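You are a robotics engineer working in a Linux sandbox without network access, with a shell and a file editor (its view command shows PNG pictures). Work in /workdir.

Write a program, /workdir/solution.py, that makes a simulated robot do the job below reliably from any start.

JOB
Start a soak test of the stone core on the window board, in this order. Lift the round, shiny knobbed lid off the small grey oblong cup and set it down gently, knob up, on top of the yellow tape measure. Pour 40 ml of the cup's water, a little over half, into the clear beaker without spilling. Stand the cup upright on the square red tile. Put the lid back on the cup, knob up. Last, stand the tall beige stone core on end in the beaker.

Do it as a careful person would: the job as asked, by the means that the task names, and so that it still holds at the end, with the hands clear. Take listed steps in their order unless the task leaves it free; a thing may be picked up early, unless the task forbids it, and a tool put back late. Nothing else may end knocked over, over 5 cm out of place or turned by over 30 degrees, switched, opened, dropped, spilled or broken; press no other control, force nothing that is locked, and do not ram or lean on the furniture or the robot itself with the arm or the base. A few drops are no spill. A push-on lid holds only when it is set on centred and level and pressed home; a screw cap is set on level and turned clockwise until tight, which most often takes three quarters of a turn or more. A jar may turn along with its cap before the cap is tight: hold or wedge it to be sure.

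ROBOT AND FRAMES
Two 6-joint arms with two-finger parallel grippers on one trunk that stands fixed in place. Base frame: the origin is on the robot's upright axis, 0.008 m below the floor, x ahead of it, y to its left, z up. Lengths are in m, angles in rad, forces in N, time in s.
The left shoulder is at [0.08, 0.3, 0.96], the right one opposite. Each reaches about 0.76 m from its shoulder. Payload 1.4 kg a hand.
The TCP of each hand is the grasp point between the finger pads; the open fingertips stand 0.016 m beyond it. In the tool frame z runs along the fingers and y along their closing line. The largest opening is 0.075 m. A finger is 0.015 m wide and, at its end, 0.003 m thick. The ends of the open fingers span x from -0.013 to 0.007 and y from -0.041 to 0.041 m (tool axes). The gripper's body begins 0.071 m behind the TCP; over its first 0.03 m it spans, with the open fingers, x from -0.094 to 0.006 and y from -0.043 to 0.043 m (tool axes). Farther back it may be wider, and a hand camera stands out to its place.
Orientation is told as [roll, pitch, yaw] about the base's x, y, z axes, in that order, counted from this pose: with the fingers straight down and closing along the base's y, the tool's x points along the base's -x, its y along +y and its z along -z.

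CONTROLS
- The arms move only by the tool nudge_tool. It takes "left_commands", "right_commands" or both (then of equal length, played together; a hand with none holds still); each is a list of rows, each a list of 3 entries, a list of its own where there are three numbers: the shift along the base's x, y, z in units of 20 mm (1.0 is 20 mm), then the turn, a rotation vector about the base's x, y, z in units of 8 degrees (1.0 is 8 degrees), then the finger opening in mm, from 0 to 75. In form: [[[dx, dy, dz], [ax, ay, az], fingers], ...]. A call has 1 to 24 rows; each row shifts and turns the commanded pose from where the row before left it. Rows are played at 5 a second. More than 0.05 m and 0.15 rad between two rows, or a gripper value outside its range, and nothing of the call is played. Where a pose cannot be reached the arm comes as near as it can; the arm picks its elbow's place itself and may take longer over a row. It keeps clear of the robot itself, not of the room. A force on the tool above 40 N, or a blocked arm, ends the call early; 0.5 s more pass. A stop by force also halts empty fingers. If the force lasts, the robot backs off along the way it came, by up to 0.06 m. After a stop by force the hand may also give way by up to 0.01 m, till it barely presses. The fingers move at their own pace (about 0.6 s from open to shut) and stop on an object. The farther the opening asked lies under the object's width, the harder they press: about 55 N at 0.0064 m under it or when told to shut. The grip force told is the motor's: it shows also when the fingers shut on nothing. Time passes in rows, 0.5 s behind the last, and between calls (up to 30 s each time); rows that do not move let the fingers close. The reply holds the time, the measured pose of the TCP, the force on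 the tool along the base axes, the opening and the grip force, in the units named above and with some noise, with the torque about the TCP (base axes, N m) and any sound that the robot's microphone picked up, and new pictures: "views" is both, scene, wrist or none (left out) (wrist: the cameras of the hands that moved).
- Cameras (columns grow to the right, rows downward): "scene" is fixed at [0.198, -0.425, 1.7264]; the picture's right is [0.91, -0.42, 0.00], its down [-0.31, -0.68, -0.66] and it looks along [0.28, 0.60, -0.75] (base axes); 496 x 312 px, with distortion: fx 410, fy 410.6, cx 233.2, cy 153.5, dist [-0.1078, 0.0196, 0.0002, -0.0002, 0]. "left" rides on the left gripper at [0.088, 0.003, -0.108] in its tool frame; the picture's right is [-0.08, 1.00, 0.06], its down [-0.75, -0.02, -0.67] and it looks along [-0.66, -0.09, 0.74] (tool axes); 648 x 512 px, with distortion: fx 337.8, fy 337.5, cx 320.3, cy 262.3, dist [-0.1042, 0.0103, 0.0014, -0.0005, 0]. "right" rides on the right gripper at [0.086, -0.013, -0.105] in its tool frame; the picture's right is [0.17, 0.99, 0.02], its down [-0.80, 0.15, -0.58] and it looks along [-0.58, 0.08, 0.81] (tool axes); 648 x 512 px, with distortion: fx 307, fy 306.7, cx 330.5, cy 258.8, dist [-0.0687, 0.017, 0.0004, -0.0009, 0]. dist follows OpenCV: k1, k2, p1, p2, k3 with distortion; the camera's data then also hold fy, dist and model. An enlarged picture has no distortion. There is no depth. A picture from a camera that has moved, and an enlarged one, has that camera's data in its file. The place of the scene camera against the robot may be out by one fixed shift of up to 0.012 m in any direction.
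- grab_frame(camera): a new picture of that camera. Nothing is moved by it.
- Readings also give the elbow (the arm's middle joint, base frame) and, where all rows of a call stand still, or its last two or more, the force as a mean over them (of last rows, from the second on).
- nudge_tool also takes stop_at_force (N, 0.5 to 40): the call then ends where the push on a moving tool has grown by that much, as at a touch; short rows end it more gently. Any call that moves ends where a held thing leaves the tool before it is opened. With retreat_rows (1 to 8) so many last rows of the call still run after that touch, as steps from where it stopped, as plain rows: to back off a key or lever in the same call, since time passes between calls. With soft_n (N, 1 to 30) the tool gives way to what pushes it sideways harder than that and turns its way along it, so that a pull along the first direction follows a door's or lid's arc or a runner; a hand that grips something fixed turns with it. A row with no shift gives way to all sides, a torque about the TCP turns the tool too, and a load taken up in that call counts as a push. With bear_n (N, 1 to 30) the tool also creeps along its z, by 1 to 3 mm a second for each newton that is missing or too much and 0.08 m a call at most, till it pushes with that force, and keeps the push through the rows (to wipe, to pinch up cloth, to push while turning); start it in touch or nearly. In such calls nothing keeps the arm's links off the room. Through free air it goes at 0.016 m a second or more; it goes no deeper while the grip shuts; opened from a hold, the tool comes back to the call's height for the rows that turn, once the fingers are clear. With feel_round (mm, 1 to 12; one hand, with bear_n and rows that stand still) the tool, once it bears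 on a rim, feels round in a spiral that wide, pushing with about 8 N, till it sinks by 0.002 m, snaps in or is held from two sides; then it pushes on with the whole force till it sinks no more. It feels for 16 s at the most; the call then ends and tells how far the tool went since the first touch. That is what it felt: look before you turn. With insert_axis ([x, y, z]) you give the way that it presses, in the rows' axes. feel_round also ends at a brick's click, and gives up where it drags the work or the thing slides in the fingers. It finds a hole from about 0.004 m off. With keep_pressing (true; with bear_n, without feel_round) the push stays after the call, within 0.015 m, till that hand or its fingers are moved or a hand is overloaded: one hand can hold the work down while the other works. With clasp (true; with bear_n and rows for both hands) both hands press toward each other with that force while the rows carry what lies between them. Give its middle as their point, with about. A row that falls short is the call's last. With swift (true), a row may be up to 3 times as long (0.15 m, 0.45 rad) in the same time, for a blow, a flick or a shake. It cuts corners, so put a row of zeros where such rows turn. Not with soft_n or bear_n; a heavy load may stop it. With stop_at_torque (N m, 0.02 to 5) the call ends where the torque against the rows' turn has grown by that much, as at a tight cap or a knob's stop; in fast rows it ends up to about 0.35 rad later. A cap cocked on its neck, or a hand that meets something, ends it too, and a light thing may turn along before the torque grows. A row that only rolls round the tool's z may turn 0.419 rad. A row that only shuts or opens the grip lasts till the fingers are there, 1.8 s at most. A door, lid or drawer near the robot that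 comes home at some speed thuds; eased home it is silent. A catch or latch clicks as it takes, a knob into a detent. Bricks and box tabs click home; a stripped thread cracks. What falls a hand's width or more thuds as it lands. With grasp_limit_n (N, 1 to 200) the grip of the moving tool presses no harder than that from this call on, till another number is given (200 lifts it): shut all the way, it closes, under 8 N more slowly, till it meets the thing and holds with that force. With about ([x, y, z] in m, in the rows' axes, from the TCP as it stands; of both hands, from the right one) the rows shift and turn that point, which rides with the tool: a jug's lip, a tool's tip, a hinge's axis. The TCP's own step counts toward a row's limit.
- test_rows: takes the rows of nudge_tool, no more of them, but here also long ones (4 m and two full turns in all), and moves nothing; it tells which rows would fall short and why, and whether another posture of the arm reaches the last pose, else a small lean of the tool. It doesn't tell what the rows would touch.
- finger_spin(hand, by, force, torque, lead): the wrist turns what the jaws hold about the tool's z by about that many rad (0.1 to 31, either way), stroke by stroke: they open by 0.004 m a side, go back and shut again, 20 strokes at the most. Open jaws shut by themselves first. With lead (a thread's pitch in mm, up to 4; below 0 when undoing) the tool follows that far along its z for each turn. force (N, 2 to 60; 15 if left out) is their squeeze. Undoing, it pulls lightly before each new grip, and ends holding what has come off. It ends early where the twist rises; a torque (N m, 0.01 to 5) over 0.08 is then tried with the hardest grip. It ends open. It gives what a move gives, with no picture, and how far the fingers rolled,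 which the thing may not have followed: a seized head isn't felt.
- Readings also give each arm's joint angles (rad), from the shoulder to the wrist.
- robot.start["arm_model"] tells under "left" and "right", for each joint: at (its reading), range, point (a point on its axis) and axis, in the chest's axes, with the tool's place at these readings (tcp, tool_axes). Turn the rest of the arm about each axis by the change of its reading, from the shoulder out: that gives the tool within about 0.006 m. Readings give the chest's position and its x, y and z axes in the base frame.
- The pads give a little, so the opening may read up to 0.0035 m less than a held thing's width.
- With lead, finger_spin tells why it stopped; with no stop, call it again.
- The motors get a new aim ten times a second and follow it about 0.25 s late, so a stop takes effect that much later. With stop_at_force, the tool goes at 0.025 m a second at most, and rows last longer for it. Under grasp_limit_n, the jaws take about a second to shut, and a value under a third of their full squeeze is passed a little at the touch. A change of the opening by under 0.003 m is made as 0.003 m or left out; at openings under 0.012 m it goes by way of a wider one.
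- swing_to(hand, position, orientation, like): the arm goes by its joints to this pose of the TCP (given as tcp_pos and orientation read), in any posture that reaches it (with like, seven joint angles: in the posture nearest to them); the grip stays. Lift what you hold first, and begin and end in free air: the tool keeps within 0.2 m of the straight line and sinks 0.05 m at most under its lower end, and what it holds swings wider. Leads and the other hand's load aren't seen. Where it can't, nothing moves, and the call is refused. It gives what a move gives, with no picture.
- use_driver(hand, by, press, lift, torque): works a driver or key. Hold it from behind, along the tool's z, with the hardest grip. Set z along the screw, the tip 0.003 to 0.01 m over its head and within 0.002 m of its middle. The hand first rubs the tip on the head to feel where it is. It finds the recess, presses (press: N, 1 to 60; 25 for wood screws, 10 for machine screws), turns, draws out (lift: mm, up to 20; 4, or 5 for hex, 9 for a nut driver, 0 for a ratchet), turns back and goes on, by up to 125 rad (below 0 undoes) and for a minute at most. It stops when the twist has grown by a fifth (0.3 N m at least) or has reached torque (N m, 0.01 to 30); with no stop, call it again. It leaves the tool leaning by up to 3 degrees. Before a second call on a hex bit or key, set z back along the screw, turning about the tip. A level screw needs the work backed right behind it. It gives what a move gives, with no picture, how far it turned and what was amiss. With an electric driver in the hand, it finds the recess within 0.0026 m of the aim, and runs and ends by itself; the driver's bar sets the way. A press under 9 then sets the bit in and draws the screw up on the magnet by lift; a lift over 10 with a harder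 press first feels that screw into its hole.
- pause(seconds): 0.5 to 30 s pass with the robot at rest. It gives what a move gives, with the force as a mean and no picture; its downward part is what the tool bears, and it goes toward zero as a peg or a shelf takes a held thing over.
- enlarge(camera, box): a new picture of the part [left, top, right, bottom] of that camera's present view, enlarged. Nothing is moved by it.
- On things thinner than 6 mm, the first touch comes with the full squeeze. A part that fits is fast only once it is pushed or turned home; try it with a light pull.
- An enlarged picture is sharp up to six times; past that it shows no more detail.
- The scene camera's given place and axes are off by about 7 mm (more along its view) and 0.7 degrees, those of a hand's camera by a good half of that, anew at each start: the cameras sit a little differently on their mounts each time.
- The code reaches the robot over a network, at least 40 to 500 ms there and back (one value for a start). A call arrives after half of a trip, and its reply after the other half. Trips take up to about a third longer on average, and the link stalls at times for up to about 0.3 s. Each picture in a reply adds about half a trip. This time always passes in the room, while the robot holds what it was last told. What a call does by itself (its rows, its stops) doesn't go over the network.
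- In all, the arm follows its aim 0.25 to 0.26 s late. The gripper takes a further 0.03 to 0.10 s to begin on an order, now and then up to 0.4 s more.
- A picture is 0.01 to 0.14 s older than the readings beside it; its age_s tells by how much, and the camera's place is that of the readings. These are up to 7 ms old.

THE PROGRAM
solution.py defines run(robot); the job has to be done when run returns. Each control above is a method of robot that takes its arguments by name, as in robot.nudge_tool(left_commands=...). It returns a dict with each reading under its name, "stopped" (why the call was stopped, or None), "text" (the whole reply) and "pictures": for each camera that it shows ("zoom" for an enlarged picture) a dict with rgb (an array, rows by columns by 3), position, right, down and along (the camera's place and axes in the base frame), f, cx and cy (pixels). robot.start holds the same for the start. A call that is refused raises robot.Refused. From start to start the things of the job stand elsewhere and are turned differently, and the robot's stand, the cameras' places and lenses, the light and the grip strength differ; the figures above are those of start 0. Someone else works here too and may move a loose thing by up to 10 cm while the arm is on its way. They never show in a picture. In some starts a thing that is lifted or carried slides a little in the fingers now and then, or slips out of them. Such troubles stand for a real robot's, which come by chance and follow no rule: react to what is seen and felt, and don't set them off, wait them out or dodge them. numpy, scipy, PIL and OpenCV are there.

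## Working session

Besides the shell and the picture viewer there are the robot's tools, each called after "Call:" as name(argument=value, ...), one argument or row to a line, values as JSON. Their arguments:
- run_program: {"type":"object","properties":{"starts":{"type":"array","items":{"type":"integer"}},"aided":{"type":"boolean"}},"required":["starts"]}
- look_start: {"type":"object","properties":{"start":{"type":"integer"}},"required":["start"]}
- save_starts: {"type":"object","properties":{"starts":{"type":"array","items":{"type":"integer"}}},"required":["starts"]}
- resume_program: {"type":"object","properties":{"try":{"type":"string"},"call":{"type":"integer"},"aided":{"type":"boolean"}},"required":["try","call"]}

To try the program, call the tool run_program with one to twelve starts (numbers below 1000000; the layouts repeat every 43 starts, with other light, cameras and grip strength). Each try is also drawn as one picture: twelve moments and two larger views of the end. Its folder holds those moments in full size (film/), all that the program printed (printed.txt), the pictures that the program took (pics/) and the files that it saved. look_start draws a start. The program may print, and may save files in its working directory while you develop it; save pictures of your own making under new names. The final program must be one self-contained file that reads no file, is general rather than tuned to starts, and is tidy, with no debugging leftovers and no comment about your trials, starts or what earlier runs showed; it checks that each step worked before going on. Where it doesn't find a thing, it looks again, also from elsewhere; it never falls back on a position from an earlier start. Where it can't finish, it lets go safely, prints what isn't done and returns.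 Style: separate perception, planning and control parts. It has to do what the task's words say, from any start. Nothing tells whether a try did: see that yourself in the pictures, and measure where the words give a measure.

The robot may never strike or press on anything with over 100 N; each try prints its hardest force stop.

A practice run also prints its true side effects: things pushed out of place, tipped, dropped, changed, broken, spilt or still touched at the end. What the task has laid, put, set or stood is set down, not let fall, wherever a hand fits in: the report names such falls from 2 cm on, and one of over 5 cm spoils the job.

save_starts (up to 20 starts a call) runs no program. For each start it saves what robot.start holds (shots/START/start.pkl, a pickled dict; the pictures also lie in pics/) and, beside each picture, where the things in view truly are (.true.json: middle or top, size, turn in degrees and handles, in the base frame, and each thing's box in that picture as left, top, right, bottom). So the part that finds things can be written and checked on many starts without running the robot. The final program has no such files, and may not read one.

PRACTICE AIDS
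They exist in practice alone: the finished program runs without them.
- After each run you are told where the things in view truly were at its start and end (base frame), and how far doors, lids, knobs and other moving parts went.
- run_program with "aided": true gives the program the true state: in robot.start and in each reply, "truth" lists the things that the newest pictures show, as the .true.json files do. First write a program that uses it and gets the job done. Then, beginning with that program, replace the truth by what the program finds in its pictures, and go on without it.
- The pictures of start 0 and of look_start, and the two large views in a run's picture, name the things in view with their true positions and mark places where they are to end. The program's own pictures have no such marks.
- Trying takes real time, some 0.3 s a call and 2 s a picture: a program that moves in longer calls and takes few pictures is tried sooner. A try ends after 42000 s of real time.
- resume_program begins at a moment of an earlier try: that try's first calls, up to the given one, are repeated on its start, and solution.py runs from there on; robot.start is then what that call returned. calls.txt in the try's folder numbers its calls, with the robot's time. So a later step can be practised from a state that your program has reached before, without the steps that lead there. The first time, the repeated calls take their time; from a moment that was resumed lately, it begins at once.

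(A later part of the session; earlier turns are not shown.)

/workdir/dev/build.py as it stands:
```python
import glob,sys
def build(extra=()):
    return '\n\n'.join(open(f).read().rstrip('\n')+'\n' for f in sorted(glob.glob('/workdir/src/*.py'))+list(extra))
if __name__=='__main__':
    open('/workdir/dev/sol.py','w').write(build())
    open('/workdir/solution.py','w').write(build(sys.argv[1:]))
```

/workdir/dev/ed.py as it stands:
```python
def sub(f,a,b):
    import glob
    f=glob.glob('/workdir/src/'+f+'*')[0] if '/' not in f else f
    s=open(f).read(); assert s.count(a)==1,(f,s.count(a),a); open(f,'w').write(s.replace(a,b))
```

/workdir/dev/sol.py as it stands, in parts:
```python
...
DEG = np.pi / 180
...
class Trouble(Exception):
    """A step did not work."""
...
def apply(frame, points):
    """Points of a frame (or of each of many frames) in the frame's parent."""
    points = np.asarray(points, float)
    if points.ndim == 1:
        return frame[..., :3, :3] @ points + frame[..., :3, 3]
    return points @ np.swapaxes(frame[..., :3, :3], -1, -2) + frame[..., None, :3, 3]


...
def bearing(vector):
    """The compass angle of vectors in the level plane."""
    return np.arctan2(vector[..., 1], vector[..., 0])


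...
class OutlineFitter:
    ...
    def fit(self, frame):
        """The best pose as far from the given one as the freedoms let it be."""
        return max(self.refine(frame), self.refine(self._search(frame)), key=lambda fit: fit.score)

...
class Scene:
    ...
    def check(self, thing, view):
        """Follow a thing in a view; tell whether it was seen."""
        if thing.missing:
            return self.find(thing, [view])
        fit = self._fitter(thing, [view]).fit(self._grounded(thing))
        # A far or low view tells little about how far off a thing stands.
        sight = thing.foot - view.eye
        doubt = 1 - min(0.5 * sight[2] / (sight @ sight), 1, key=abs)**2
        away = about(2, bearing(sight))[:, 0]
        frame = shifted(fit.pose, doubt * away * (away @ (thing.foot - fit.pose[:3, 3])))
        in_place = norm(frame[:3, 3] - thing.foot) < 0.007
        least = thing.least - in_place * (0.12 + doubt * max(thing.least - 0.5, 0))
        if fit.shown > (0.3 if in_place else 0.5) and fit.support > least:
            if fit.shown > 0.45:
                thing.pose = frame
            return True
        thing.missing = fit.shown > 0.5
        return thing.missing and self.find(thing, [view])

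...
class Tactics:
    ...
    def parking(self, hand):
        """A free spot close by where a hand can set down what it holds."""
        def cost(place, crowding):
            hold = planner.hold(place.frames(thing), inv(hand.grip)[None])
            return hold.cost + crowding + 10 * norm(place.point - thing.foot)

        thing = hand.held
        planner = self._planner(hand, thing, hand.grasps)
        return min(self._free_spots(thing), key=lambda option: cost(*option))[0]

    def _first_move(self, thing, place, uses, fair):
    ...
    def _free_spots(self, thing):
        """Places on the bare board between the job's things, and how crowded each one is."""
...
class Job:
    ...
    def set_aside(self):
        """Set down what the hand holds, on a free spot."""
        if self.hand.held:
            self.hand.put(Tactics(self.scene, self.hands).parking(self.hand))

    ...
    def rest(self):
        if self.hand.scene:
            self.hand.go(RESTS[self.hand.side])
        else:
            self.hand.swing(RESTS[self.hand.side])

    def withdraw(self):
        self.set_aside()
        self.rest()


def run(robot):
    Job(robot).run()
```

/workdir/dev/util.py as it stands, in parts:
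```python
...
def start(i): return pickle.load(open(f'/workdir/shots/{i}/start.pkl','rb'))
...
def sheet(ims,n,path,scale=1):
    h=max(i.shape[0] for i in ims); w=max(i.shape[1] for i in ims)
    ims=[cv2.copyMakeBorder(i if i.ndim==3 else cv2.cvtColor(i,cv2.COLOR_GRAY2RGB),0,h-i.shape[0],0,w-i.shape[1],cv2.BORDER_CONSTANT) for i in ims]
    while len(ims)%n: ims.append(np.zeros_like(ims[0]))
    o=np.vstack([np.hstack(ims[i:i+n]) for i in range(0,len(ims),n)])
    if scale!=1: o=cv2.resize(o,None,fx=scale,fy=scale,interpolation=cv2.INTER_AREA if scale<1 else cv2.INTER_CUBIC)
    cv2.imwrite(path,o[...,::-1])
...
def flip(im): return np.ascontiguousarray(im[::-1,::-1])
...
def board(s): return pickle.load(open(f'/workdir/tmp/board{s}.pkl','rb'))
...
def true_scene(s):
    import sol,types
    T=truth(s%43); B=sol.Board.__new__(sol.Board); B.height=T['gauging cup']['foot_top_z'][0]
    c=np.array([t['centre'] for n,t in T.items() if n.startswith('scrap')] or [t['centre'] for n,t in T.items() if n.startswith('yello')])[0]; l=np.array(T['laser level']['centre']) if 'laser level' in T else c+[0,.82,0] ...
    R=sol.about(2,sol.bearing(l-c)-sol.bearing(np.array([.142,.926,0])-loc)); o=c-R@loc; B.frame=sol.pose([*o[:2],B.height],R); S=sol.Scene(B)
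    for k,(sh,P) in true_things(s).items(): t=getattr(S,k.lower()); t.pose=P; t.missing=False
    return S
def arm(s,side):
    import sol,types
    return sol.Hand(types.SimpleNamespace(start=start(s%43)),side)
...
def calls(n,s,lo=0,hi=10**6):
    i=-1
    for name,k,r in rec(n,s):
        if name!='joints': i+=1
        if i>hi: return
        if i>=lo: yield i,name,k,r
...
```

```bash
cd /workdir && cat > tmp/e1.py <<'EOF'
import sys; sys.path.insert(0,'dev')
from ed import sub
sub('40','if fit.shown > 0.45:','if fit.shown > 0.36:')
sub('50','''        return min(self._free_spots(thing), key=lambda option: cost(*option))[0]
''','''        spots = self._free_spots(thing)
        if not spots:
            raise Trouble(f"there is no free spot for the {thing.name}")
        return min(spots, key=lambda spot: cost(*spot))[0]
''')
sub('90','''    def withdraw(self):
        self.set_aside()
        self.rest()
''','''    def withdraw(self):
        """Empty the hand and get it clear; failing that, take things to be where last seen."""
        try:
            self.set_aside()
            self.rest()
        except Trouble:
            for thing in self.scene.things if self.scene else []:
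                thing.missing = False
            raise
''')
EOF
python3 tmp/e1.py && python3 dev/build.py dev/spy.py
```

```text
(no output)
```

Call:
run_program(
  starts=[6,0,1,4,10,14],
  aided=true,
)

```text
start 6: the program ran to its end; ended at 332 s after 190 calls; force stops 0; side effects: none; picture: runs/017_start6/film.png
truly, at the start (base frame, m): plug middle [0.593, -0.08, 0.948], turned 33.0 degrees; tape measure middle [0.596, 0.055, 0.886], turned -155.0 degrees; gauging cup middle [0.593, -0.08, 0.897], turned 33.0 degrees; test beaker middle [0.622, 0.164, 0.905], turned -82.0 degrees; lifted quarry tile middle [0.582, 0.359, 0.87], turned 175.0 degrees; stone core middle [0.703, -0.152, 0.932], turned 104.0 degrees; yellow card middle [0.528, -0.192, 0.861], its own corners [[0.504, -0.164, 0.86], [0.501, -0.219, 0.86], [0.551, -0.221, 0.86], [0.554, -0.166, 0.86]], 100% lying open; scrap of red barrier tape middle [0.623, -0.25, 0.866], its own corners [[0.543, -0.24, 0.86], [0.554, -0.29, 0.864], [0.703, -0.26, 0.862], [0.694, -0.211, 0.86]], 81% lying open; tape measure hook middle [0.559, 0.037, 0.872], slid to -0.0 (shut 0.0, open 0.071); laser level middle [0.654, 0.57, 0.981], turned -107.0 degrees
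truly, at the end (base frame, m): plug middle [0.587, 0.36, 0.968], turned 64.0 degrees; tape measure middle [0.596, 0.055, 0.886], turned -155.0 degrees; gauging cup middle [0.586, 0.36, 0.917], turned 20.0 degrees; test beaker middle [0.622, 0.164, 0.905], turned -82.0 degrees; lifted quarry tile middle [0.582, 0.359, 0.87], turned 175.0 degrees; stone core middle [0.625, 0.162, 0.936], turned 154.0 degrees
truly, parts that move: tape measure hook slides from 0 (shut) to 71 (open) mm: -0 at the start, -0 to -0 on the way, -0 at the end; laser level power button slides from 0 (shut) to 3 (open) mm: -0 at the start, -0 to -0 on the way, -0 at the end; laser level head turns from 0 (shut) to 360 (open) degrees: 0 at the start, 0 to 0 on the way, 0 at the end; front window right casement turns from 0 (shut) to 75 (open) degrees: 0 at the start, 0 to 0 on the way, 0 at the end
Done: find the things
Done: set the lid on the tape measure
Poured 38.2 ml of 72.1 ml.
Done: pour 40 ml into the beaker and stand the cup on the tile
Done: put the lid back on the cup
Done: stand the core in the beaker
Done: check that all still stands in its place

start 0: the program ran to its end; ended at 321 s after 218 calls; force stops 0; side effects: none; picture: runs/017_start0/film.png
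truly, at the start (base frame, m): plug middle [0.442, -0.056, 0.961], turned 100.0 degrees; tape measure middle [0.431, 0.08, 0.899], turned 145.0 degrees; gauging cup middle [0.442, -0.056, 0.91], turned 100.0 degrees; test beaker middle [0.55, 0.109, 0.918], turned 87.0 degrees; lifted quarry tile middle [0.505, 0.3, 0.883], turned 157.0 degrees; stone core middle [0.543, -0.148, 0.945], turned -9.0 degrees; yellow card middle [0.402, -0.178, 0.874], its own corners [[0.381, -0.148, 0.873], [0.374, -0.202, 0.873], [0.424, -0.208, 0.873], [0.43, -0.154, 0.873]], 100% lying open; scrap of red barrier tape middle [0.493, -0.242, 0.878], its own corners [[0.414, -0.227, 0.873], [0.421, -0.278, 0.877], [0.572, -0.258, 0.875], [0.567, -0.209, 0.873]], 81% lying open; tape measure hook middle [0.398, 0.103, 0.885], slid to -0.0 (shut 0.0, open 0.07); laser level power button middle [0.521, 0.597, 0.915], slid to -0.0 (shut 0.0, open 0.003); laser level middle [0.584, 0.573, 0.993], turned -111.0 degrees; laser level head middle [0.589, 0.571, 1.028], turned to 0.0 degrees (shut 0.0, open 360.0)
truly, at the end (base frame, m): plug middle [0.508, 0.3, 0.981], turned 141.0 degrees; tape measure middle [0.431, 0.081, 0.899], turned 145.0 degrees; gauging cup middle [0.507, 0.3, 0.93], turned -179.0 degrees; test beaker middle [0.55, 0.109, 0.918], turned 87.0 degrees; lifted quarry tile middle [0.505, 0.3, 0.883], turned 157.0 degrees; stone core middle [0.553, 0.109, 0.949], turned 1.0 degrees; yellow card middle [0.402, -0.178, 0.874], its own corners [[0.381, -0.148, 0.873], [0.374, -0.202, 0.873], [0.424, -0.208, 0.873], [0.43, -0.154, 0.873]], 100% lying open; laser level head middle [0.589, 0.571, 1.028], turned to 0.0 degrees (shut 0.0, open 360.0); laser level middle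 [0.584, 0.573, 0.993], turned -111.0 degrees; scrap of red barrier tape middle [0.493, -0.242, 0.878], its own corners [[0.414, -0.227, 0.873], [0.421, -0.278, 0.877], [0.572, -0.258, 0.875], [0.567, -0.209, 0.873]], 81% lying open
truly, parts that move: tape measure hook slides from 0 (shut) to 70 (open) mm: -0 at the start, -0 to -0 on the way, -0 at the end; laser level power button slides from 0 (shut) to 3 (open) mm: -0 at the start, -0 to -0 on the way, -0 at the end; laser level head turns from 0 (shut) to 360 (open) degrees: 0 at the start, 0 to 0 on the way, 0 at the end; front window right casement turns from 0 (shut) to 75 (open) degrees: 0 at the start, 0 to 0 on the way, 0 at the end
Done: find the things
Done: set the lid on the tape measure
Trouble: the right arm stopped: a pose was out of reach
Poured 33.0 ml of 72.1 ml.
Poured 36.0 ml of 72.1 ml.
Done: pour 40 ml into the beaker and stand the cup on the tile
Done: put the lid back on the cup
Done: stand the core in the beaker
Done: check that all still stands in its place

start 1: the program ran to its end; ended at 274 s after 162 calls; force stops 0; side effects: none; picture: runs/017_start1/film.png
truly, at the start (base frame, m): plug middle [0.44, 0.013, 0.949], turned -112.0 degrees; tape measure middle [0.493, 0.134, 0.887], turned 108.0 degrees; gauging cup middle [0.44, 0.013, 0.898], turned -112.0 degrees; test beaker middle [0.515, 0.258, 0.905], turned -1.0 degrees; lifted quarry tile middle [0.465, 0.485, 0.87], turned -172.0 degrees; stone core middle [0.558, -0.023, 0.933], turned 1.0 degrees; yellow card middle [0.423, -0.098, 0.861], its own corners [[0.395, -0.074, 0.86], [0.401, -0.128, 0.86], [0.451, -0.123, 0.86], [0.445, -0.068, 0.86]], 100% lying open; scrap of red barrier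 tape middle [0.526, -0.14, 0.866], its own corners [[0.446, -0.143, 0.86], [0.464, -0.191, 0.864], [0.607, -0.137, 0.862], [0.59, -0.091, 0.86]], 81% lying open; laser level power button middle [0.361, 0.683, 0.902], slid to -0.0 (shut 0.0, open 0.003); laser level middle [0.428, 0.674, 0.981], turned -98.0 degrees
truly, at the end (base frame, m): plug middle [0.466, 0.486, 0.969], turned -62.0 degrees; tape measure middle [0.493, 0.134, 0.887], turned 108.0 degrees; gauging cup middle [0.467, 0.486, 0.918], turned -120.0 degrees; test beaker middle [0.515, 0.258, 0.905], turned -1.0 degrees; lifted quarry tile middle [0.465, 0.485, 0.87], turned -172.0 degrees; stone core middle [0.519, 0.257, 0.937], turned 31.0 degrees; laser level power button middle [0.361, 0.683, 0.902], slid to -0.0 (shut 0.0, open 0.003); laser level middle [0.428, 0.674, 0.981], turned -98.0 degrees; tape measure hook middle [0.48, 0.173, 0.873], slid to -0.0 (shut 0.0, open 0.072); offcut of red cord middle [0.387, 0.786, 0.865]
truly, parts that move: laser level power button slides from 0 (shut) to 3 (open) mm: -0 at the start, -0 to -0 on the way, -0 at the end; tape measure hook slides from 0 (shut) to 72 (open) mm: -0 at the start, -0 to -0 on the way, -0 at the end; front window right casement turns from 0 (shut) to 75 (open) degrees: 0 at the start, 0 to 0 on the way, 0 at the end; laser level head turns from 0 (shut) to 360 (open) degrees: 0 at the start, 0 to 0 on the way, 0 at the end
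Done: find the things
Done: set the lid on the tape measure
Poured 35.2 ml of 71.3 ml.
Done: pour 40 ml into the beaker and stand the cup on the tile
Done: put the lid back on the cup
Done: stand the core in the beaker
Done: check that all still stands in its place

start 4: the program ran to its end; ended at 228 s after 140 calls; force stops 0; side effects: none; picture: runs/017_start4/film.png
truly, at the start (base frame, m): plug middle [0.503, 0.1, 0.947], turned -139.0 degrees; tape measure middle [0.352, 0.107, 0.886], turned 125.0 degrees; gauging cup middle [0.503, 0.1, 0.896], turned 41.0 degrees; test beaker middle [0.512, 0.242, 0.903], turned -103.0 degrees; lifted quarry tile middle [0.439, 0.472, 0.868], turned -2.0 degrees; stone core middle [0.431, -0.017, 0.931], turned 64.0 degrees; tape measure hook middle [0.327, 0.142, 0.871], slid to -0.0 (shut 0.0, open 0.075); yellow card middle [0.362, -0.06, 0.859], its own corners [[0.335, -0.035, 0.858], [0.34, -0.09, 0.858], [0.39, -0.085, 0.858], [0.385, -0.031, 0.858]], 100% lying open; laser level middle [0.381, 0.712, 0.979], turned -99.0 degrees; scrap of red barrier tape middle [0.465, -0.104, 0.864], its own corners [[0.384, -0.105, 0.858], [0.402, -0.154, 0.862], [0.546, -0.103, 0.86], [0.53, -0.056, 0.858]], 81% lying open
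truly, at the end (base frame, m): plug middle [0.441, 0.474, 0.967], turned -130.0 degrees; tape measure middle [0.352, 0.107, 0.886], turned 125.0 degrees; gauging cup middle [0.442, 0.473, 0.916], turned 31.0 degrees; test beaker middle [0.512, 0.242, 0.903], turned -103.0 degrees; lifted quarry tile middle [0.439, 0.472, 0.868], turned -2.0 degrees; stone core middle [0.516, 0.238, 0.935], turned 104.0 degrees; laser level head middle [0.386, 0.711, 1.013], turned to 0.0 degrees (shut 0.0, open 360.0); laser level middle [0.381, 0.712, 0.979], turned -99.0 degrees
truly, parts that move: tape measure hook slides from 0 (shut) to 75 (open) mm: -0 at the start, -0 to -0 on the way, -0 at the end; front window right casement turns from 0 (shut) to 75 (open) degrees: 0 at the start, 0 to 0 on the way, 0 at the end; laser level head turns from 0 (shut) to 360 (open) degrees: 0 at the start, 0 to 0 on the way, 0 at the end
Done: find the things
Done: set the lid on the tape measure
Poured 36.7 ml of 72.9 ml.
Done: pour 40 ml into the beaker and stand the cup on the tile
Done: put the lid back on the cup
Done: stand the core in the beaker
Done: check that all still stands in its place

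start 10: the program ran to its end; ended at 232 s after 134 calls; force stops 0; side effects: none; picture: runs/017_start10/film.png
truly, at the start (base frame, m): plug middle [0.43, 0.017, 0.96], turned -152.0 degrees; tape measure middle [0.386, 0.147, 0.898], turned 106.0 degrees; gauging cup middle [0.43, 0.017, 0.909], turned -152.0 degrees; test beaker middle [0.531, 0.221, 0.917], turned -116.0 degrees; lifted quarry tile middle [0.458, 0.414, 0.882], turned -166.0 degrees; stone core middle [0.552, -0.044, 0.944], turned 63.0 degrees; tape measure hook middle [0.375, 0.185, 0.884], slid to -0.0 (shut 0.0, open 0.069); yellow card middle [0.399, -0.108, 0.873], its own corners [[0.372, -0.082, 0.872], [0.377, -0.137, 0.872], [0.426, -0.133, 0.872], [0.422, -0.078, 0.872]], 100% lying open; scrap of red barrier tape middle [0.502, -0.153, 0.877], its own corners [[0.421, -0.153, 0.872], [0.437, -0.202, 0.876], [0.582, -0.153, 0.874], [0.567, -0.106, 0.872]], 81% lying open; laser level middle [0.43, 0.664, 0.992], turned -100.0 degrees
truly, at the end (base frame, m): plug middle [0.458, 0.412, 0.98], turned -98.0 degrees; tape measure middle [0.386, 0.147, 0.898], turned 106.0 degrees; gauging cup middle [0.458, 0.412, 0.929], turned -129.0 degrees; test beaker middle [0.531, 0.221, 0.917], turned -116.0 degrees; lifted quarry tile middle [0.458, 0.414, 0.882], turned -166.0 degrees; stone core middle [0.533, 0.222, 0.948], turned 74.0 degrees; laser level middle [0.43, 0.664, 0.992], turned -100.0 degrees; yellow card middle [0.399, -0.108, 0.873], its own corners [[0.372, -0.082, 0.872], [0.377, -0.137, 0.872], [0.426, -0.133, 0.872], [0.422, -0.078, 0.872]], 100% lying open
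truly, parts that move: tape measure hook slides from 0 (shut) to 69 (open) mm: -0 at the start, -0 to -0 on the way, -0 at the end; laser level head turns from 0 (shut) to 360 (open) degrees: 0 at the start, 0 to 0 on the way, 0 at the end; front window right casement turns from 0 (shut) to 75 (open) degrees: 0 at the start, 0 to 0 on the way, 0 at the end
Done: find the things
Done: set the lid on the tape measure
Poured 44.9 ml of 72.9 ml.
Done: pour 40 ml into the beaker and stand the cup on the tile
Done: put the lid back on the cup
Done: stand the core in the beaker
Done: check that all still stands in its place

start 14: the program ran to its end; ended at 226 s after 140 calls; force stops 1, the hardest at 40 N; side effects: none; picture: runs/017_start14/film.png
truly, at the start (base frame, m): plug middle [0.469, 0.058, 0.947], turned 106.0 degrees; tape measure middle [0.387, 0.013, 0.885], turned 91.0 degrees; gauging cup middle [0.469, 0.058, 0.896], turned 106.0 degrees; test beaker middle [0.523, 0.183, 0.904], turned 105.0 degrees; lifted quarry tile middle [0.43, 0.363, 0.869], turned -158.0 degrees; stone core middle [0.573, -0.025, 0.931], turned -87.0 degrees; yellow card middle [0.41, -0.143, 0.86], its own corners [[0.383, -0.117, 0.859], [0.386, -0.172, 0.859], [0.436, -0.169, 0.859], [0.433, -0.114, 0.859]], 100% lying open; scrap of red barrier tape middle [0.511, -0.191, 0.864], its own corners [[0.43, -0.189, 0.859], [0.445, -0.238, 0.863], [0.591, -0.193, 0.861], [0.577, -0.145, 0.859]], 81% lying open; tape measure hook middle [0.387, 0.053, 0.871], slid to -0.0 (shut 0.0, open 0.069); laser level power button middle [0.393, 0.64, 0.901], slid to -0.0 (shut 0.0, open 0.003); laser level middle [0.459, 0.628, 0.979], turned -101.0 degrees
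truly, at the end (base frame, m): plug middle [0.431, 0.364, 0.967], turned 148.0 degrees; tape measure middle [0.388, 0.013, 0.885], turned 91.0 degrees; gauging cup middle [0.43, 0.365, 0.916], turned -170.0 degrees; test beaker middle [0.523, 0.183, 0.904], turned 105.0 degrees; lifted quarry tile middle [0.43, 0.363, 0.869], turned -158.0 degrees; stone core middle [0.526, 0.181, 0.935], turned -87.0 degrees; laser level power button middle [0.393, 0.64, 0.901], slid to -0.0 (shut 0.0, open 0.003); laser level middle [0.459, 0.628, 0.979], turned -101.0 degrees; yellow card middle [0.41, -0.143, 0.86], its own corners [[0.383, -0.117, 0.859], [0.386, -0.172, 0.859], [0.436, -0.169, 0.859], [0.433, -0.114, 0.859]], 100% lying open; scrap of red barrier tape middle [0.511, -0.191, 0.864], its own corners [[0.43, -0.189, 0.859], [0.445, -0.238, 0.863], [0.591, -0.193, 0.861], [0.577, -0.145, 0.859]], 81% lying open
truly, parts that move: tape measure hook slides from 0 (shut) to 69 (open) mm: -0 at the start, -0 to -0 on the way, -0 at the end; laser level power button slides from 0 (shut) to 3 (open) mm: -0 at the start, -0 to -0 on the way, -0 at the end; front window left casement turns from 0 (shut) to 75 (open) degrees: 0 at the start, 0 to 0 on the way, 0 at the end; laser level head turns from 0 (shut) to 360 (open) degrees: 0 at the start, 0 to 0 on the way, 0 at the end; front window right casement turns from 0 (shut) to 75 (open) degrees: 0 at the start, 0 to 0 on the way, 0 at the end
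Trouble: the right arm stopped: stopped in row 3 (right hand): the force on the tool passed its limit at 40 N (the readings are from after the stop); the commanded pose is now the measured one
Done: find the things
Done: set the lid on the tape measure
Poured 36.7 ml of 72.1 ml.
Done: pour 40 ml into the beaker and stand the cup on the tile
Done: put the lid back on the cup
Done: stand the core in the beaker
Done: check that all still stands in its place
```

```bash
cd /workdir; head -12 runs/017_start14/trace.txt | cut -c1-420; echo; grep -n -B8 -A5 "out of reach" runs/017_start0/trace.txt | grep -v "vs truth\|look" | head -30 | cut -c1-420
```

```text
[1 1s] !! STOPPED stopped in row 3 (right hand): the force on the tool passed its limit at 40 N (the readings are from after the stop); the commanded pose is now the measured one ['time_s: 1.2', 'stops so far: 1, the hardest at 40 N', 'stopped in row 3 (right hand): the force on the tool passed its limit at 40 N (the readings are from after the stop); the commanded pose is now the measured one']
[1 1s] >> left back_off cpu 1
[2 4s]    mv l 8 at [302 301 959] err [-0.   0.  -0.6] [-0.   0.4 -0.1] open 75.0
[3 8s]    mv r 16 at [ 200 -450 1060] err [-0.3 -0.9  3. ] [-1.   0.1  0.3] open 75.0
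[4 9s]    mv l 5 at [ 290  300 1060] err [ 0.1 -1.2 -0.4] [-0.2 -0.   0. ] open 75.0
[5 11s]    mv l 4 at [ 300  300 1080] err [0.  0.8 0. ] [-0.2 -0.   0.2] open 75.0
[7 13s]    mv l 6 at [ 339  180 1070] err [-0.4 -0.   1.2] [-0.1  0.1 -0.1] open 75.0
[9 17s]    mv l 12 at [ 390  260 1170] err [-0.1  1.7  2.4] [-0.  -0.3  0.1] open 75.0
[11 19s]    mv l 7 at [ 299  199 1070] err [0.4 0.1 1.3] [-0.1 -0.1 -0.2] open 75.0
[13 22s]    mv l 9 at [ 250  129 1140] err [ 0.7 -0.9 -1.6] [ 0.2  0.5 -0.1] open 75.0
[15 26s]    mv l 10 at [ 369   90 1080] err [-1.3 -0.2  0.3] [-0.1  0.3 -0.1] open 75.0
[17 28s]    mv l 8 at [ 299  280 1070] err [-0.1 -0.7 -0.4] [0.5 0.  0. ] open 75.0

56-[50 81s]      align True [ 3.1 16.3  9.5] [ 3.  -4.   0.9]
57-[50 81s]      align True [ 3.2 14.8 12.2] [ 2.8 -5.   0.9]
58-[50 81s]      align True [8.1 7.5 5.7] [ 1.6 -6.2  0.8]
59-[50 81s]      align True [-2.   0.8 -2.3] [-0.2 -0.7 -0.1]
60-[50 81s]      align True [-0.8  0.4 -1.4] [ 0.1 -0.2 -0. ]
61-[50 81s]      align True [-0.3  0.2 -1.3] [ 0.1 -0.2  0.1]
62-[50 81s] >> right take cup cpu 13
63-[51 84s] !! TEXT ['time_s: 84.4']
64:[51 84s] !! TROUBLE in take the right arm stopped: a pose was out of reach
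65-[51 84s] >> right back_off cpu 13
66-[52 86s]    mv r 3 at [445 -80 997] err [ 0.9 -1.7  0.2] [-0.  -0.1 -0. ] open 75.0
67-[52 86s] == move left cup to spot pitch 30 cost 7.9
68-[53 92s]    mv r 22 at [ 199 -450 1059] err [ 0.2  0.5 -1.9] [0.3 0.2 0.2] open 75.0
69-[53 92s] >> left take cup cpu 14
```

View /workdir/runs/017_start14/film.png

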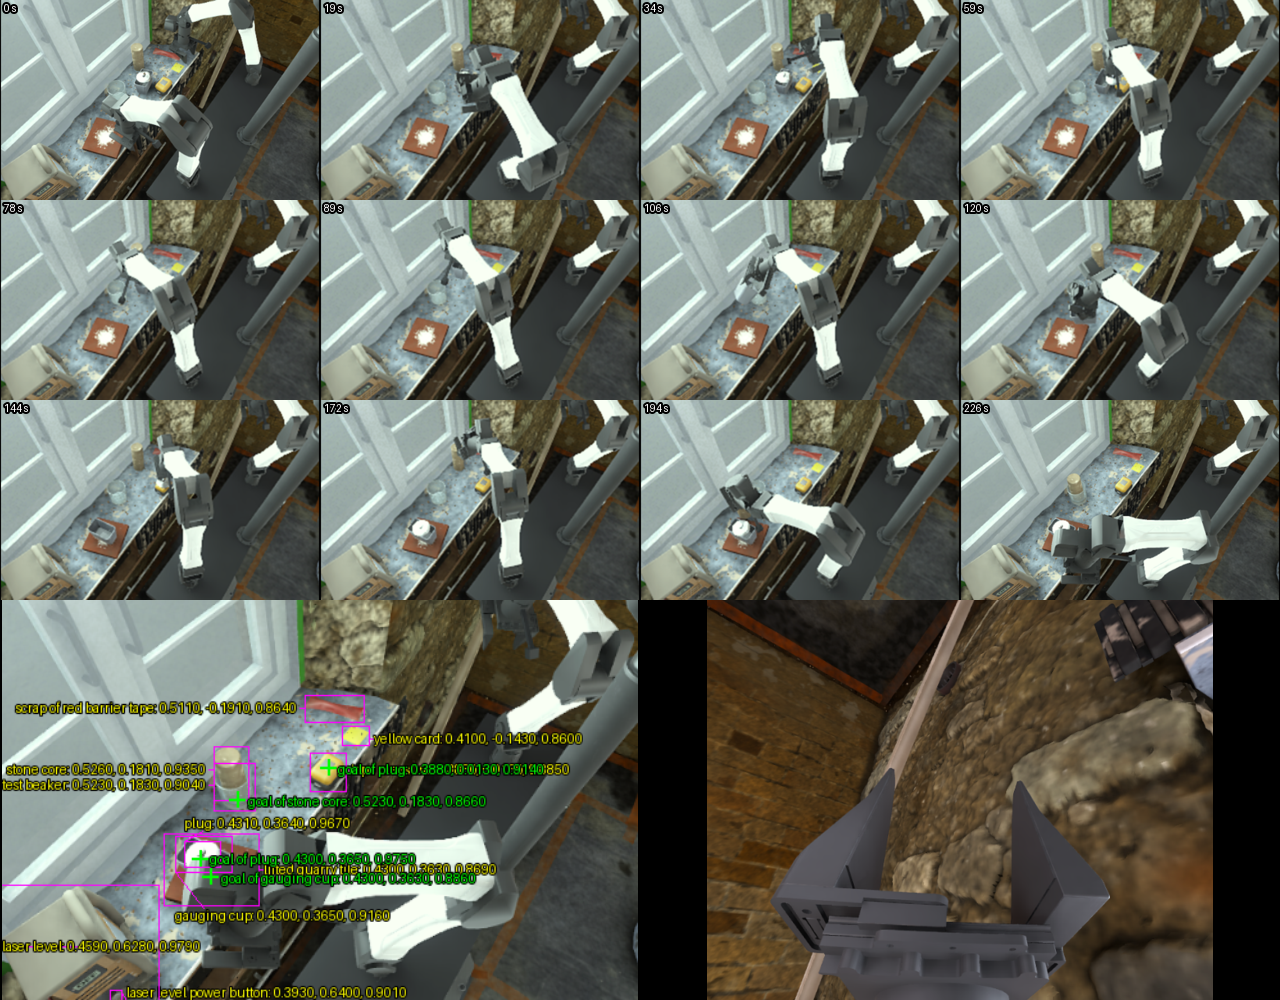

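```bash
cd /workdir && cat > tmp/i1.py <<'EOF'
import sys; sys.path.insert(0,'/workdir/dev')
from util import *; from sol import *
np.set_printoptions(precision=3,suppress=True,linewidth=200)
for i,name,k,r in calls(17,14,0,1):
    print(name,{a:r[a] for a in r if a.startswith('right')})
    if k: print(np.array([np.r_[x[0],x[1]] for x in k['right_commands']])[:6]*[20,20,20,8,8,8])
for s in range(33):
    S=true_scene(s); st=start(s); o=[]
    for side in ('left','right'):
        a=arm(s,side); o+=[np.array(st[side+'_tcp_pos']),np.array(st[side+'_orientation']).round(1),apply(inv(S.board.frame),a.aim[:3,3])[:2]]
    print(s,*o,'yaw %.0f'%(bearing(S.board.frame[:3,0])/DEG))
EOF
python3 tmp/i1.py; cat src/20_robot.py | sed -n 1,60p
```

```text
start {'right_tcp_pos': [0.3888, -0.2188, 0.8862], 'right_orientation': [0.009, -0.01, 0.007], 'right_wrist_force': [0.5, 0.6, 0.5], 'right_moment': [-0.01, 0.0, 0.02], 'right_opening': 0.075, 'right_grasp_force': 0.1, 'right_joint angles': [0.213, 0.457, 0.0, 1.635, 1.038, 1.566, 0.206], 'right_elbow': [0.1931, -0.2712, 1.197]}
nudge_tool {'right_tcp_pos': [0.3782, -0.2204, 0.9005], 'right_orientation': [0.014, -0.047, 0.026], 'right_wrist_force': [-1.7, -1.2, -0.8], 'right_moment': [0.02, -0.02, 0.04], 'right_opening': 0.075, 'right_grasp_force': 0.1, 'right_joint angles': [0.218, 0.368, 0.0, 1.698, 1.026, 1.567, 0.192], 'right_elbow': [0.1721, -0.2751, 1.2059], "right joints allow a turn about the tool's z of": [1.92, -2.269]}
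[[ -5.692  -0.626  12.739  -0.052  -2.304   1.097]
 [-14.3    -3.505  18.651   0.176  -2.662   1.02 ]
 [-24.113  -6.09   28.249   0.12   -3.321   1.498]
 [-21.249  -5.434  27.971   0.283  -3.987   1.5  ]
 [-21.258  -5.435  27.966   0.284  -3.983   1.499]
 [-18.525  -4.736  32.625   0.5    -4.869   1.493]]
0 [0.305 0.299 0.888] [-0.  0. -0.] [-0.105  0.621] [ 0.297 -0.247  0.884] [-0.  0. -0.] [-0.051  0.078] yaw -6
1 [0.304 0.3   0.885] [-0.  0.  0.] [-0.025  0.569] [ 0.303 -0.298  0.884] [0. 0. 0.] [-0.097 -0.026] yaw 7
2 [0.305 0.3   1.033] [-0. -0. -0.] [0.028 0.557] [ 0.235 -0.461  1.034] [ 0.  0. -0.] [-0.106 -0.194] yaw 5
3 [0.292 0.378 0.884] [ 0. -0. -0.] [-0.019  0.641] [ 0.293 -0.375  0.884] [ 0. -0.  0.] [-0.094 -0.109] yaw 6
4 [0.303 0.3   1.032] [-0.  0. -0.] [0.023 0.523] [ 0.242 -0.465  1.034] [-0. -0. -0.] [-0.115 -0.231] yaw 6
5 [0.307 0.302 1.029] [ 0. -0.  0.] [-0.043  0.597] [ 0.307 -0.302  1.034] [-0.  -0.5  0. ] [ 0.002 -0.005] yaw -4
6 [0.394 0.299 0.888] [ 0.  0. -0.] [-0.107  0.645] [ 0.396 -0.303  0.884] [-0.  0.  0.] [-0.082  0.043] yaw -2
7 [0.305 0.299 0.884] [ 0.  0. -0.] [0.003 0.546] [ 0.292 -0.377  0.884] [-0. -0.  0.] [-0.083 -0.125] yaw 6
8 [0.305 0.303 1.033] [ 0.  0. -0.] [-0.034  0.54 ] [ 0.235 -0.461  1.034] [ 0.  0. -0.] [-0.137 -0.22 ] yaw 2
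9 [0.305 0.3   1.031] [-0.  0.  0.] [-0.014  0.627] [ 0.39  -0.224  1.038] [ 0.1 -0.5 -0. ] [0.1   0.109] yaw -3
10 [0.306 0.299 0.885] [-0. -0. -0.] [-0.013  0.572] [ 0.293 -0.376  0.884] [ 0. -0.  0.] [-0.084 -0.099] yaw 5
11 [0.398 0.301 0.885] [-0. -0.  0.] [-0.081  0.605] [ 0.396 -0.301  0.884] [0. 0. 0.] [-0.122  0.004] yaw 4
12 [0.393 0.299 0.893] [ 0.  0. -0.] [-0.072  0.654] [ 0.306 -0.299  0.884] [ 0. -0.  0.] [-0.103  0.05 ] yaw -5
13 [0.305 0.303 1.033] [0. 0. 0.] [-0.014  0.581] [ 0.237 -0.462  1.034] [-0.  0. -0.] [-0.14  -0.176] yaw 4
14 [0.301 0.302 0.89 ] [0. 0. 0.] [-0.036  0.61 ] [ 0.389 -0.219  0.886] [ 0. -0.  0.] [0.019 0.085] yaw 4
15 [0.307 0.3   0.885] [ 0. -0. -0.] [-0.013  0.572] [ 0.303 -0.3    0.884] [-0.  0.  0.] [-0.096 -0.022] yaw 7
16 [0.306 0.3   0.885] [ 0. -0. -0.] [-0.032  0.53 ] [ 0.306 -0.3    0.885] [ 0. -0.  0.] [-0.107 -0.065] yaw 7
17 [0.396 0.303 0.886] [0. 0. 0.] [-0.066  0.649] [ 0.306 -0.299  0.884] [ 0. -0.  0.] [-0.11   0.041] yaw -4
18 [0.306 0.301 0.884] [-0. -0.  0.] [-0.032  0.569] [ 0.302 -0.302  0.884] [-0.  0. -0.] [-0.111 -0.028] yaw 7
19 [0.307 0.301 0.887] [-0. -0.  0.] [-0.     0.618] [ 0.389 -0.221  0.886] [ 0. -0.  0.] [0.088 0.097] yaw -1
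20 [0.303 0.302 0.887] [ 0.  0. -0.] [-0.089  0.575] [ 0.298 -0.244  0.884] [0. 0. 0.] [-0.054  0.03 ] yaw -4
21 [0.304 0.298 1.033] [-0.  0. -0.] [0.034 0.524] [ 0.237 -0.461  1.034] [ 0. -0. -0.] [-0.091 -0.227] yaw 4
22 [0.303 0.3   0.891] [ 0.  0. -0.] [-0.089  0.611] [ 0.388 -0.222  0.885] [-0. -0.  0.] [0.042 0.098] yaw -5
23 [0.397 0.297 0.885] [-0. -0. -0.] [-0.067  0.567] [ 0.306 -0.3    0.884] [ 0. -0. -0.] [-0.141 -0.033] yaw -2
24 [0.306 0.3   0.884] [ 0. -0. -0.] [-0.087  0.554] [ 0.292 -0.378  0.884] [-0.  0.  0.] [-0.087 -0.124] yaw -1
25 [0.292 0.376 0.885] [-0. -0. -0.] [-0.029  0.675] [ 0.298 -0.242  0.884] [ 0. -0.  0.] [-0.058  0.057] yaw 3
26 [0.308 0.298 1.033] [-0. -0. -0.] [-0.029  0.551] [ 0.237 -0.462  1.034] [-0. -0. -0.] [-0.083 -0.211] yaw -1
27 [0.305 0.3   1.033] [ 0. -0. -0.] [0.005 0.629] [ 0.388 -0.222  1.035] [ 0.1 -0.5 -0. ] [0.101 0.11 ] yaw -1
28 [0.305 0.302 0.885] [0. 0. 0.] [-0.219  0.541] [ 0.398 -0.303  0.884] [-0. -0.  0.] [-0.125 -0.064] yaw -0
29 [0.396 0.297 0.886] [-0.  0. -0.] [-0.129  0.624] [ 0.399 -0.303  0.884] [-0. -0. -0.] [-0.101  0.024] yaw -2
30 [0.299 0.245 0.885] [-0. -0.  0.] [-0.04   0.531] [ 0.305 -0.3    0.884] [0. 0. 0.] [-0.097 -0.011] yaw 7
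31 [0.307 0.298 0.885] [-0. -0. -0.] [-0.031  0.653] [ 0.299 -0.244  0.884] [ 0. -0. -0.] [-0.007  0.112] yaw -3
32 [0.399 0.3   0.888] [-0. -0. -0.] [0.045 0.613] [ 0.385 -0.221  0.885] [-0.  0.  0.] [0.063 0.092] yaw -4
# ======================================================================================
# Model of the robot
# ======================================================================================

JOINTS = [0, 1, 3, 4, 5, 6]
FINGERS_DOWN = np.diag([-1.0, 1.0, -1.0])
WIDE_OPEN = 0.075

# One finger in the tool frame, with y counted outward from its pad.
FINGER = np.array([
    [0.007, 0, 0.016], [0.007, 0.004, 0.016], [-0.008, 0, 0.016], [-0.008, 0.004, 0.016],
    [0.007, 0, -0.071], [0.007, 0.025, -0.071], [0.007, 0.025, -0.053],
    [-0.088, 0, -0.071], [-0.088, 0.025, -0.071]])
PALM = box((-0.094, 0.006), (-0.047, 0.047), (-0.102, -0.071))
MOTOR = box((-0.074, -0.014), (-0.03, 0.03), (-0.16, -0.1))
CAMERA = box((-0.014, 0, 0.014), (-0.014, 0.014), (-0.03, -0.015, 0))
ARM_RADIUS = 0.04
# The outer end of the swivel's motor, from the swivel: x along its axis, y along the wrist's.
KNUCKLE = box([-0.1], (-0.03, 0.03), (-0.035, 0.035))
DECK = box((-0.3, 0.16), (-0.45, 0.45), (0, 0.9))
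# The room that the left arm takes up at rest.
AT_REST = np.r_[box((-0.06, 0.04), (0.2, 0.3), (0.9, 1.35)),
                box((0.15, 0.3), (0.39, 0.53), (0.9, 1.35))]
# The edges of a finger that the hand's camera sees, as chains of points.
FINGER_EDGES = [[[0.0061, 0.0009, 0.0147], [0.0056, 0.0029, 0.015], [0.0061, 0.0075, -0.0128],
                 [0.0066, 0.0237, -0.0531]],
                [[-0.0171, 0.0002, 0.0029], [-0.0511, 0.0025, -0.0347]]]


def aimed(pitch, heading, roll=0.0):
    """Tool rotations: the fingers swung up from straight down toward a heading, and rolled."""
    return about(2, heading) @ about(1, -np.asarray(pitch)) @ FINGERS_DOWN @ about(2, roll)


def both_fingers(points, opening):
    """Points of one finger, on each of the two fingers."""
    return [(np.asarray(points) + [0, opening / 2, 0]) * [1, side, 1] for side in (1, -1)]


@lru_cache(16)
def hand_solids(opening):
    """The hand's parts in the tool frame."""
    return [Solid(part) for part in both_fingers(FINGER, opening) + [PALM, MOTOR]]


@dataclass
class Posture:
    """What an arm's motors tell at one moment, its load (kg), and the way each joint last went."""
    tool: np.ndarray
    joints: np.ndarray
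    opening: float = WIDE_OPEN
    load: float = 0.0
    way: np.ndarray = field(default_factory=lambda: np.zeros(6))


class Linkage:
    """The kinematics of one arm. Joint angles are counted alike for both arms."""

    MASSES = np.array([1.4, 1.0, 0.85, 0.6])
```

```bash
cd /workdir && ls runs/017_start14/film runs/017_start14/pics | head -30; cat > tmp/i2.py <<'EOF'
import sys; sys.path.insert(0,'/workdir/dev')
from util import *; from sol import *
ims=[]
for s in (14,32):
    st=start(s); ims+=[cv2.resize(st['pictures']['scene']['rgb'],None,fx=1.6,fy=1.6,interpolation=cv2.INTER_CUBIC),flip(st['pictures']['right']['rgb'])]
sheet(ims,2,'tmp/a.png')
np.set_printoptions(precision=1,suppress=True,linewidth=200)
for n,s in ((17,14),(17,6),(17,0),(17,1),(17,4),(17,10),(16,32)):
    F={'left':[],'right':[]}
    for i,name,k,r in calls(n,s):
        for side in F:
            if side+'_commands' in k: F[side].append(norm(r[side+'_wrist_force']))
    print(n,s,'right',np.array(F['right'][:6]),'left',np.percentile(F['left'],[50,90,100]))
EOF
python3 tmp/i2.py; sed -n 1,4p runs/017_start14/calls.txt | cut -c1-300
```

```text
runs/017_start14/film:
00_0s.png
01_19s.png
02_34s.png
03_59s.png
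04_78s.png
05_89s.png
06_106s.png
07_120s.png
08_144s.png
09_172s.png
10_194s.png
11_226s.png

runs/017_start14/pics:
000_left.json
000_left.png
000_right.json
000_right.png
000_scene.json
000_scene.png
007_left.json
007_left.png
010_left.json
010_left.png
012_left.json
012_left.png
015_left.json
015_left.png
017_left.json
17 14 right [2.2 3.2] left [ 3.5  8.2 22.8]
17 6 right [2.  0.9 7.7 6.1 6.5 3.2] left [ 4.9 10.7 16.7]
17 0 right [5.6 0.9 0.5 6.6 6.3 3.9] left [ 4.   9.9 16. ]
17 1 right [3.5 4.  5.5 7.2 9.2 2.8] left [ 3.8  7.9 15.9]
17 4 right [4.9] left [ 4.1  8.5 13.5]
17 10 right [1.4] left [ 4.1  7.8 14. ]
16 32 right [3.5 2.8 8.8 8.9 4.8 1.9] left [ 4.2  8.6 22.2]
1 1.2 s nudge_tool
2 3.6 s nudge_tool
3 7.5 s nudge_tool
4 9.3 s nudge_tool
```

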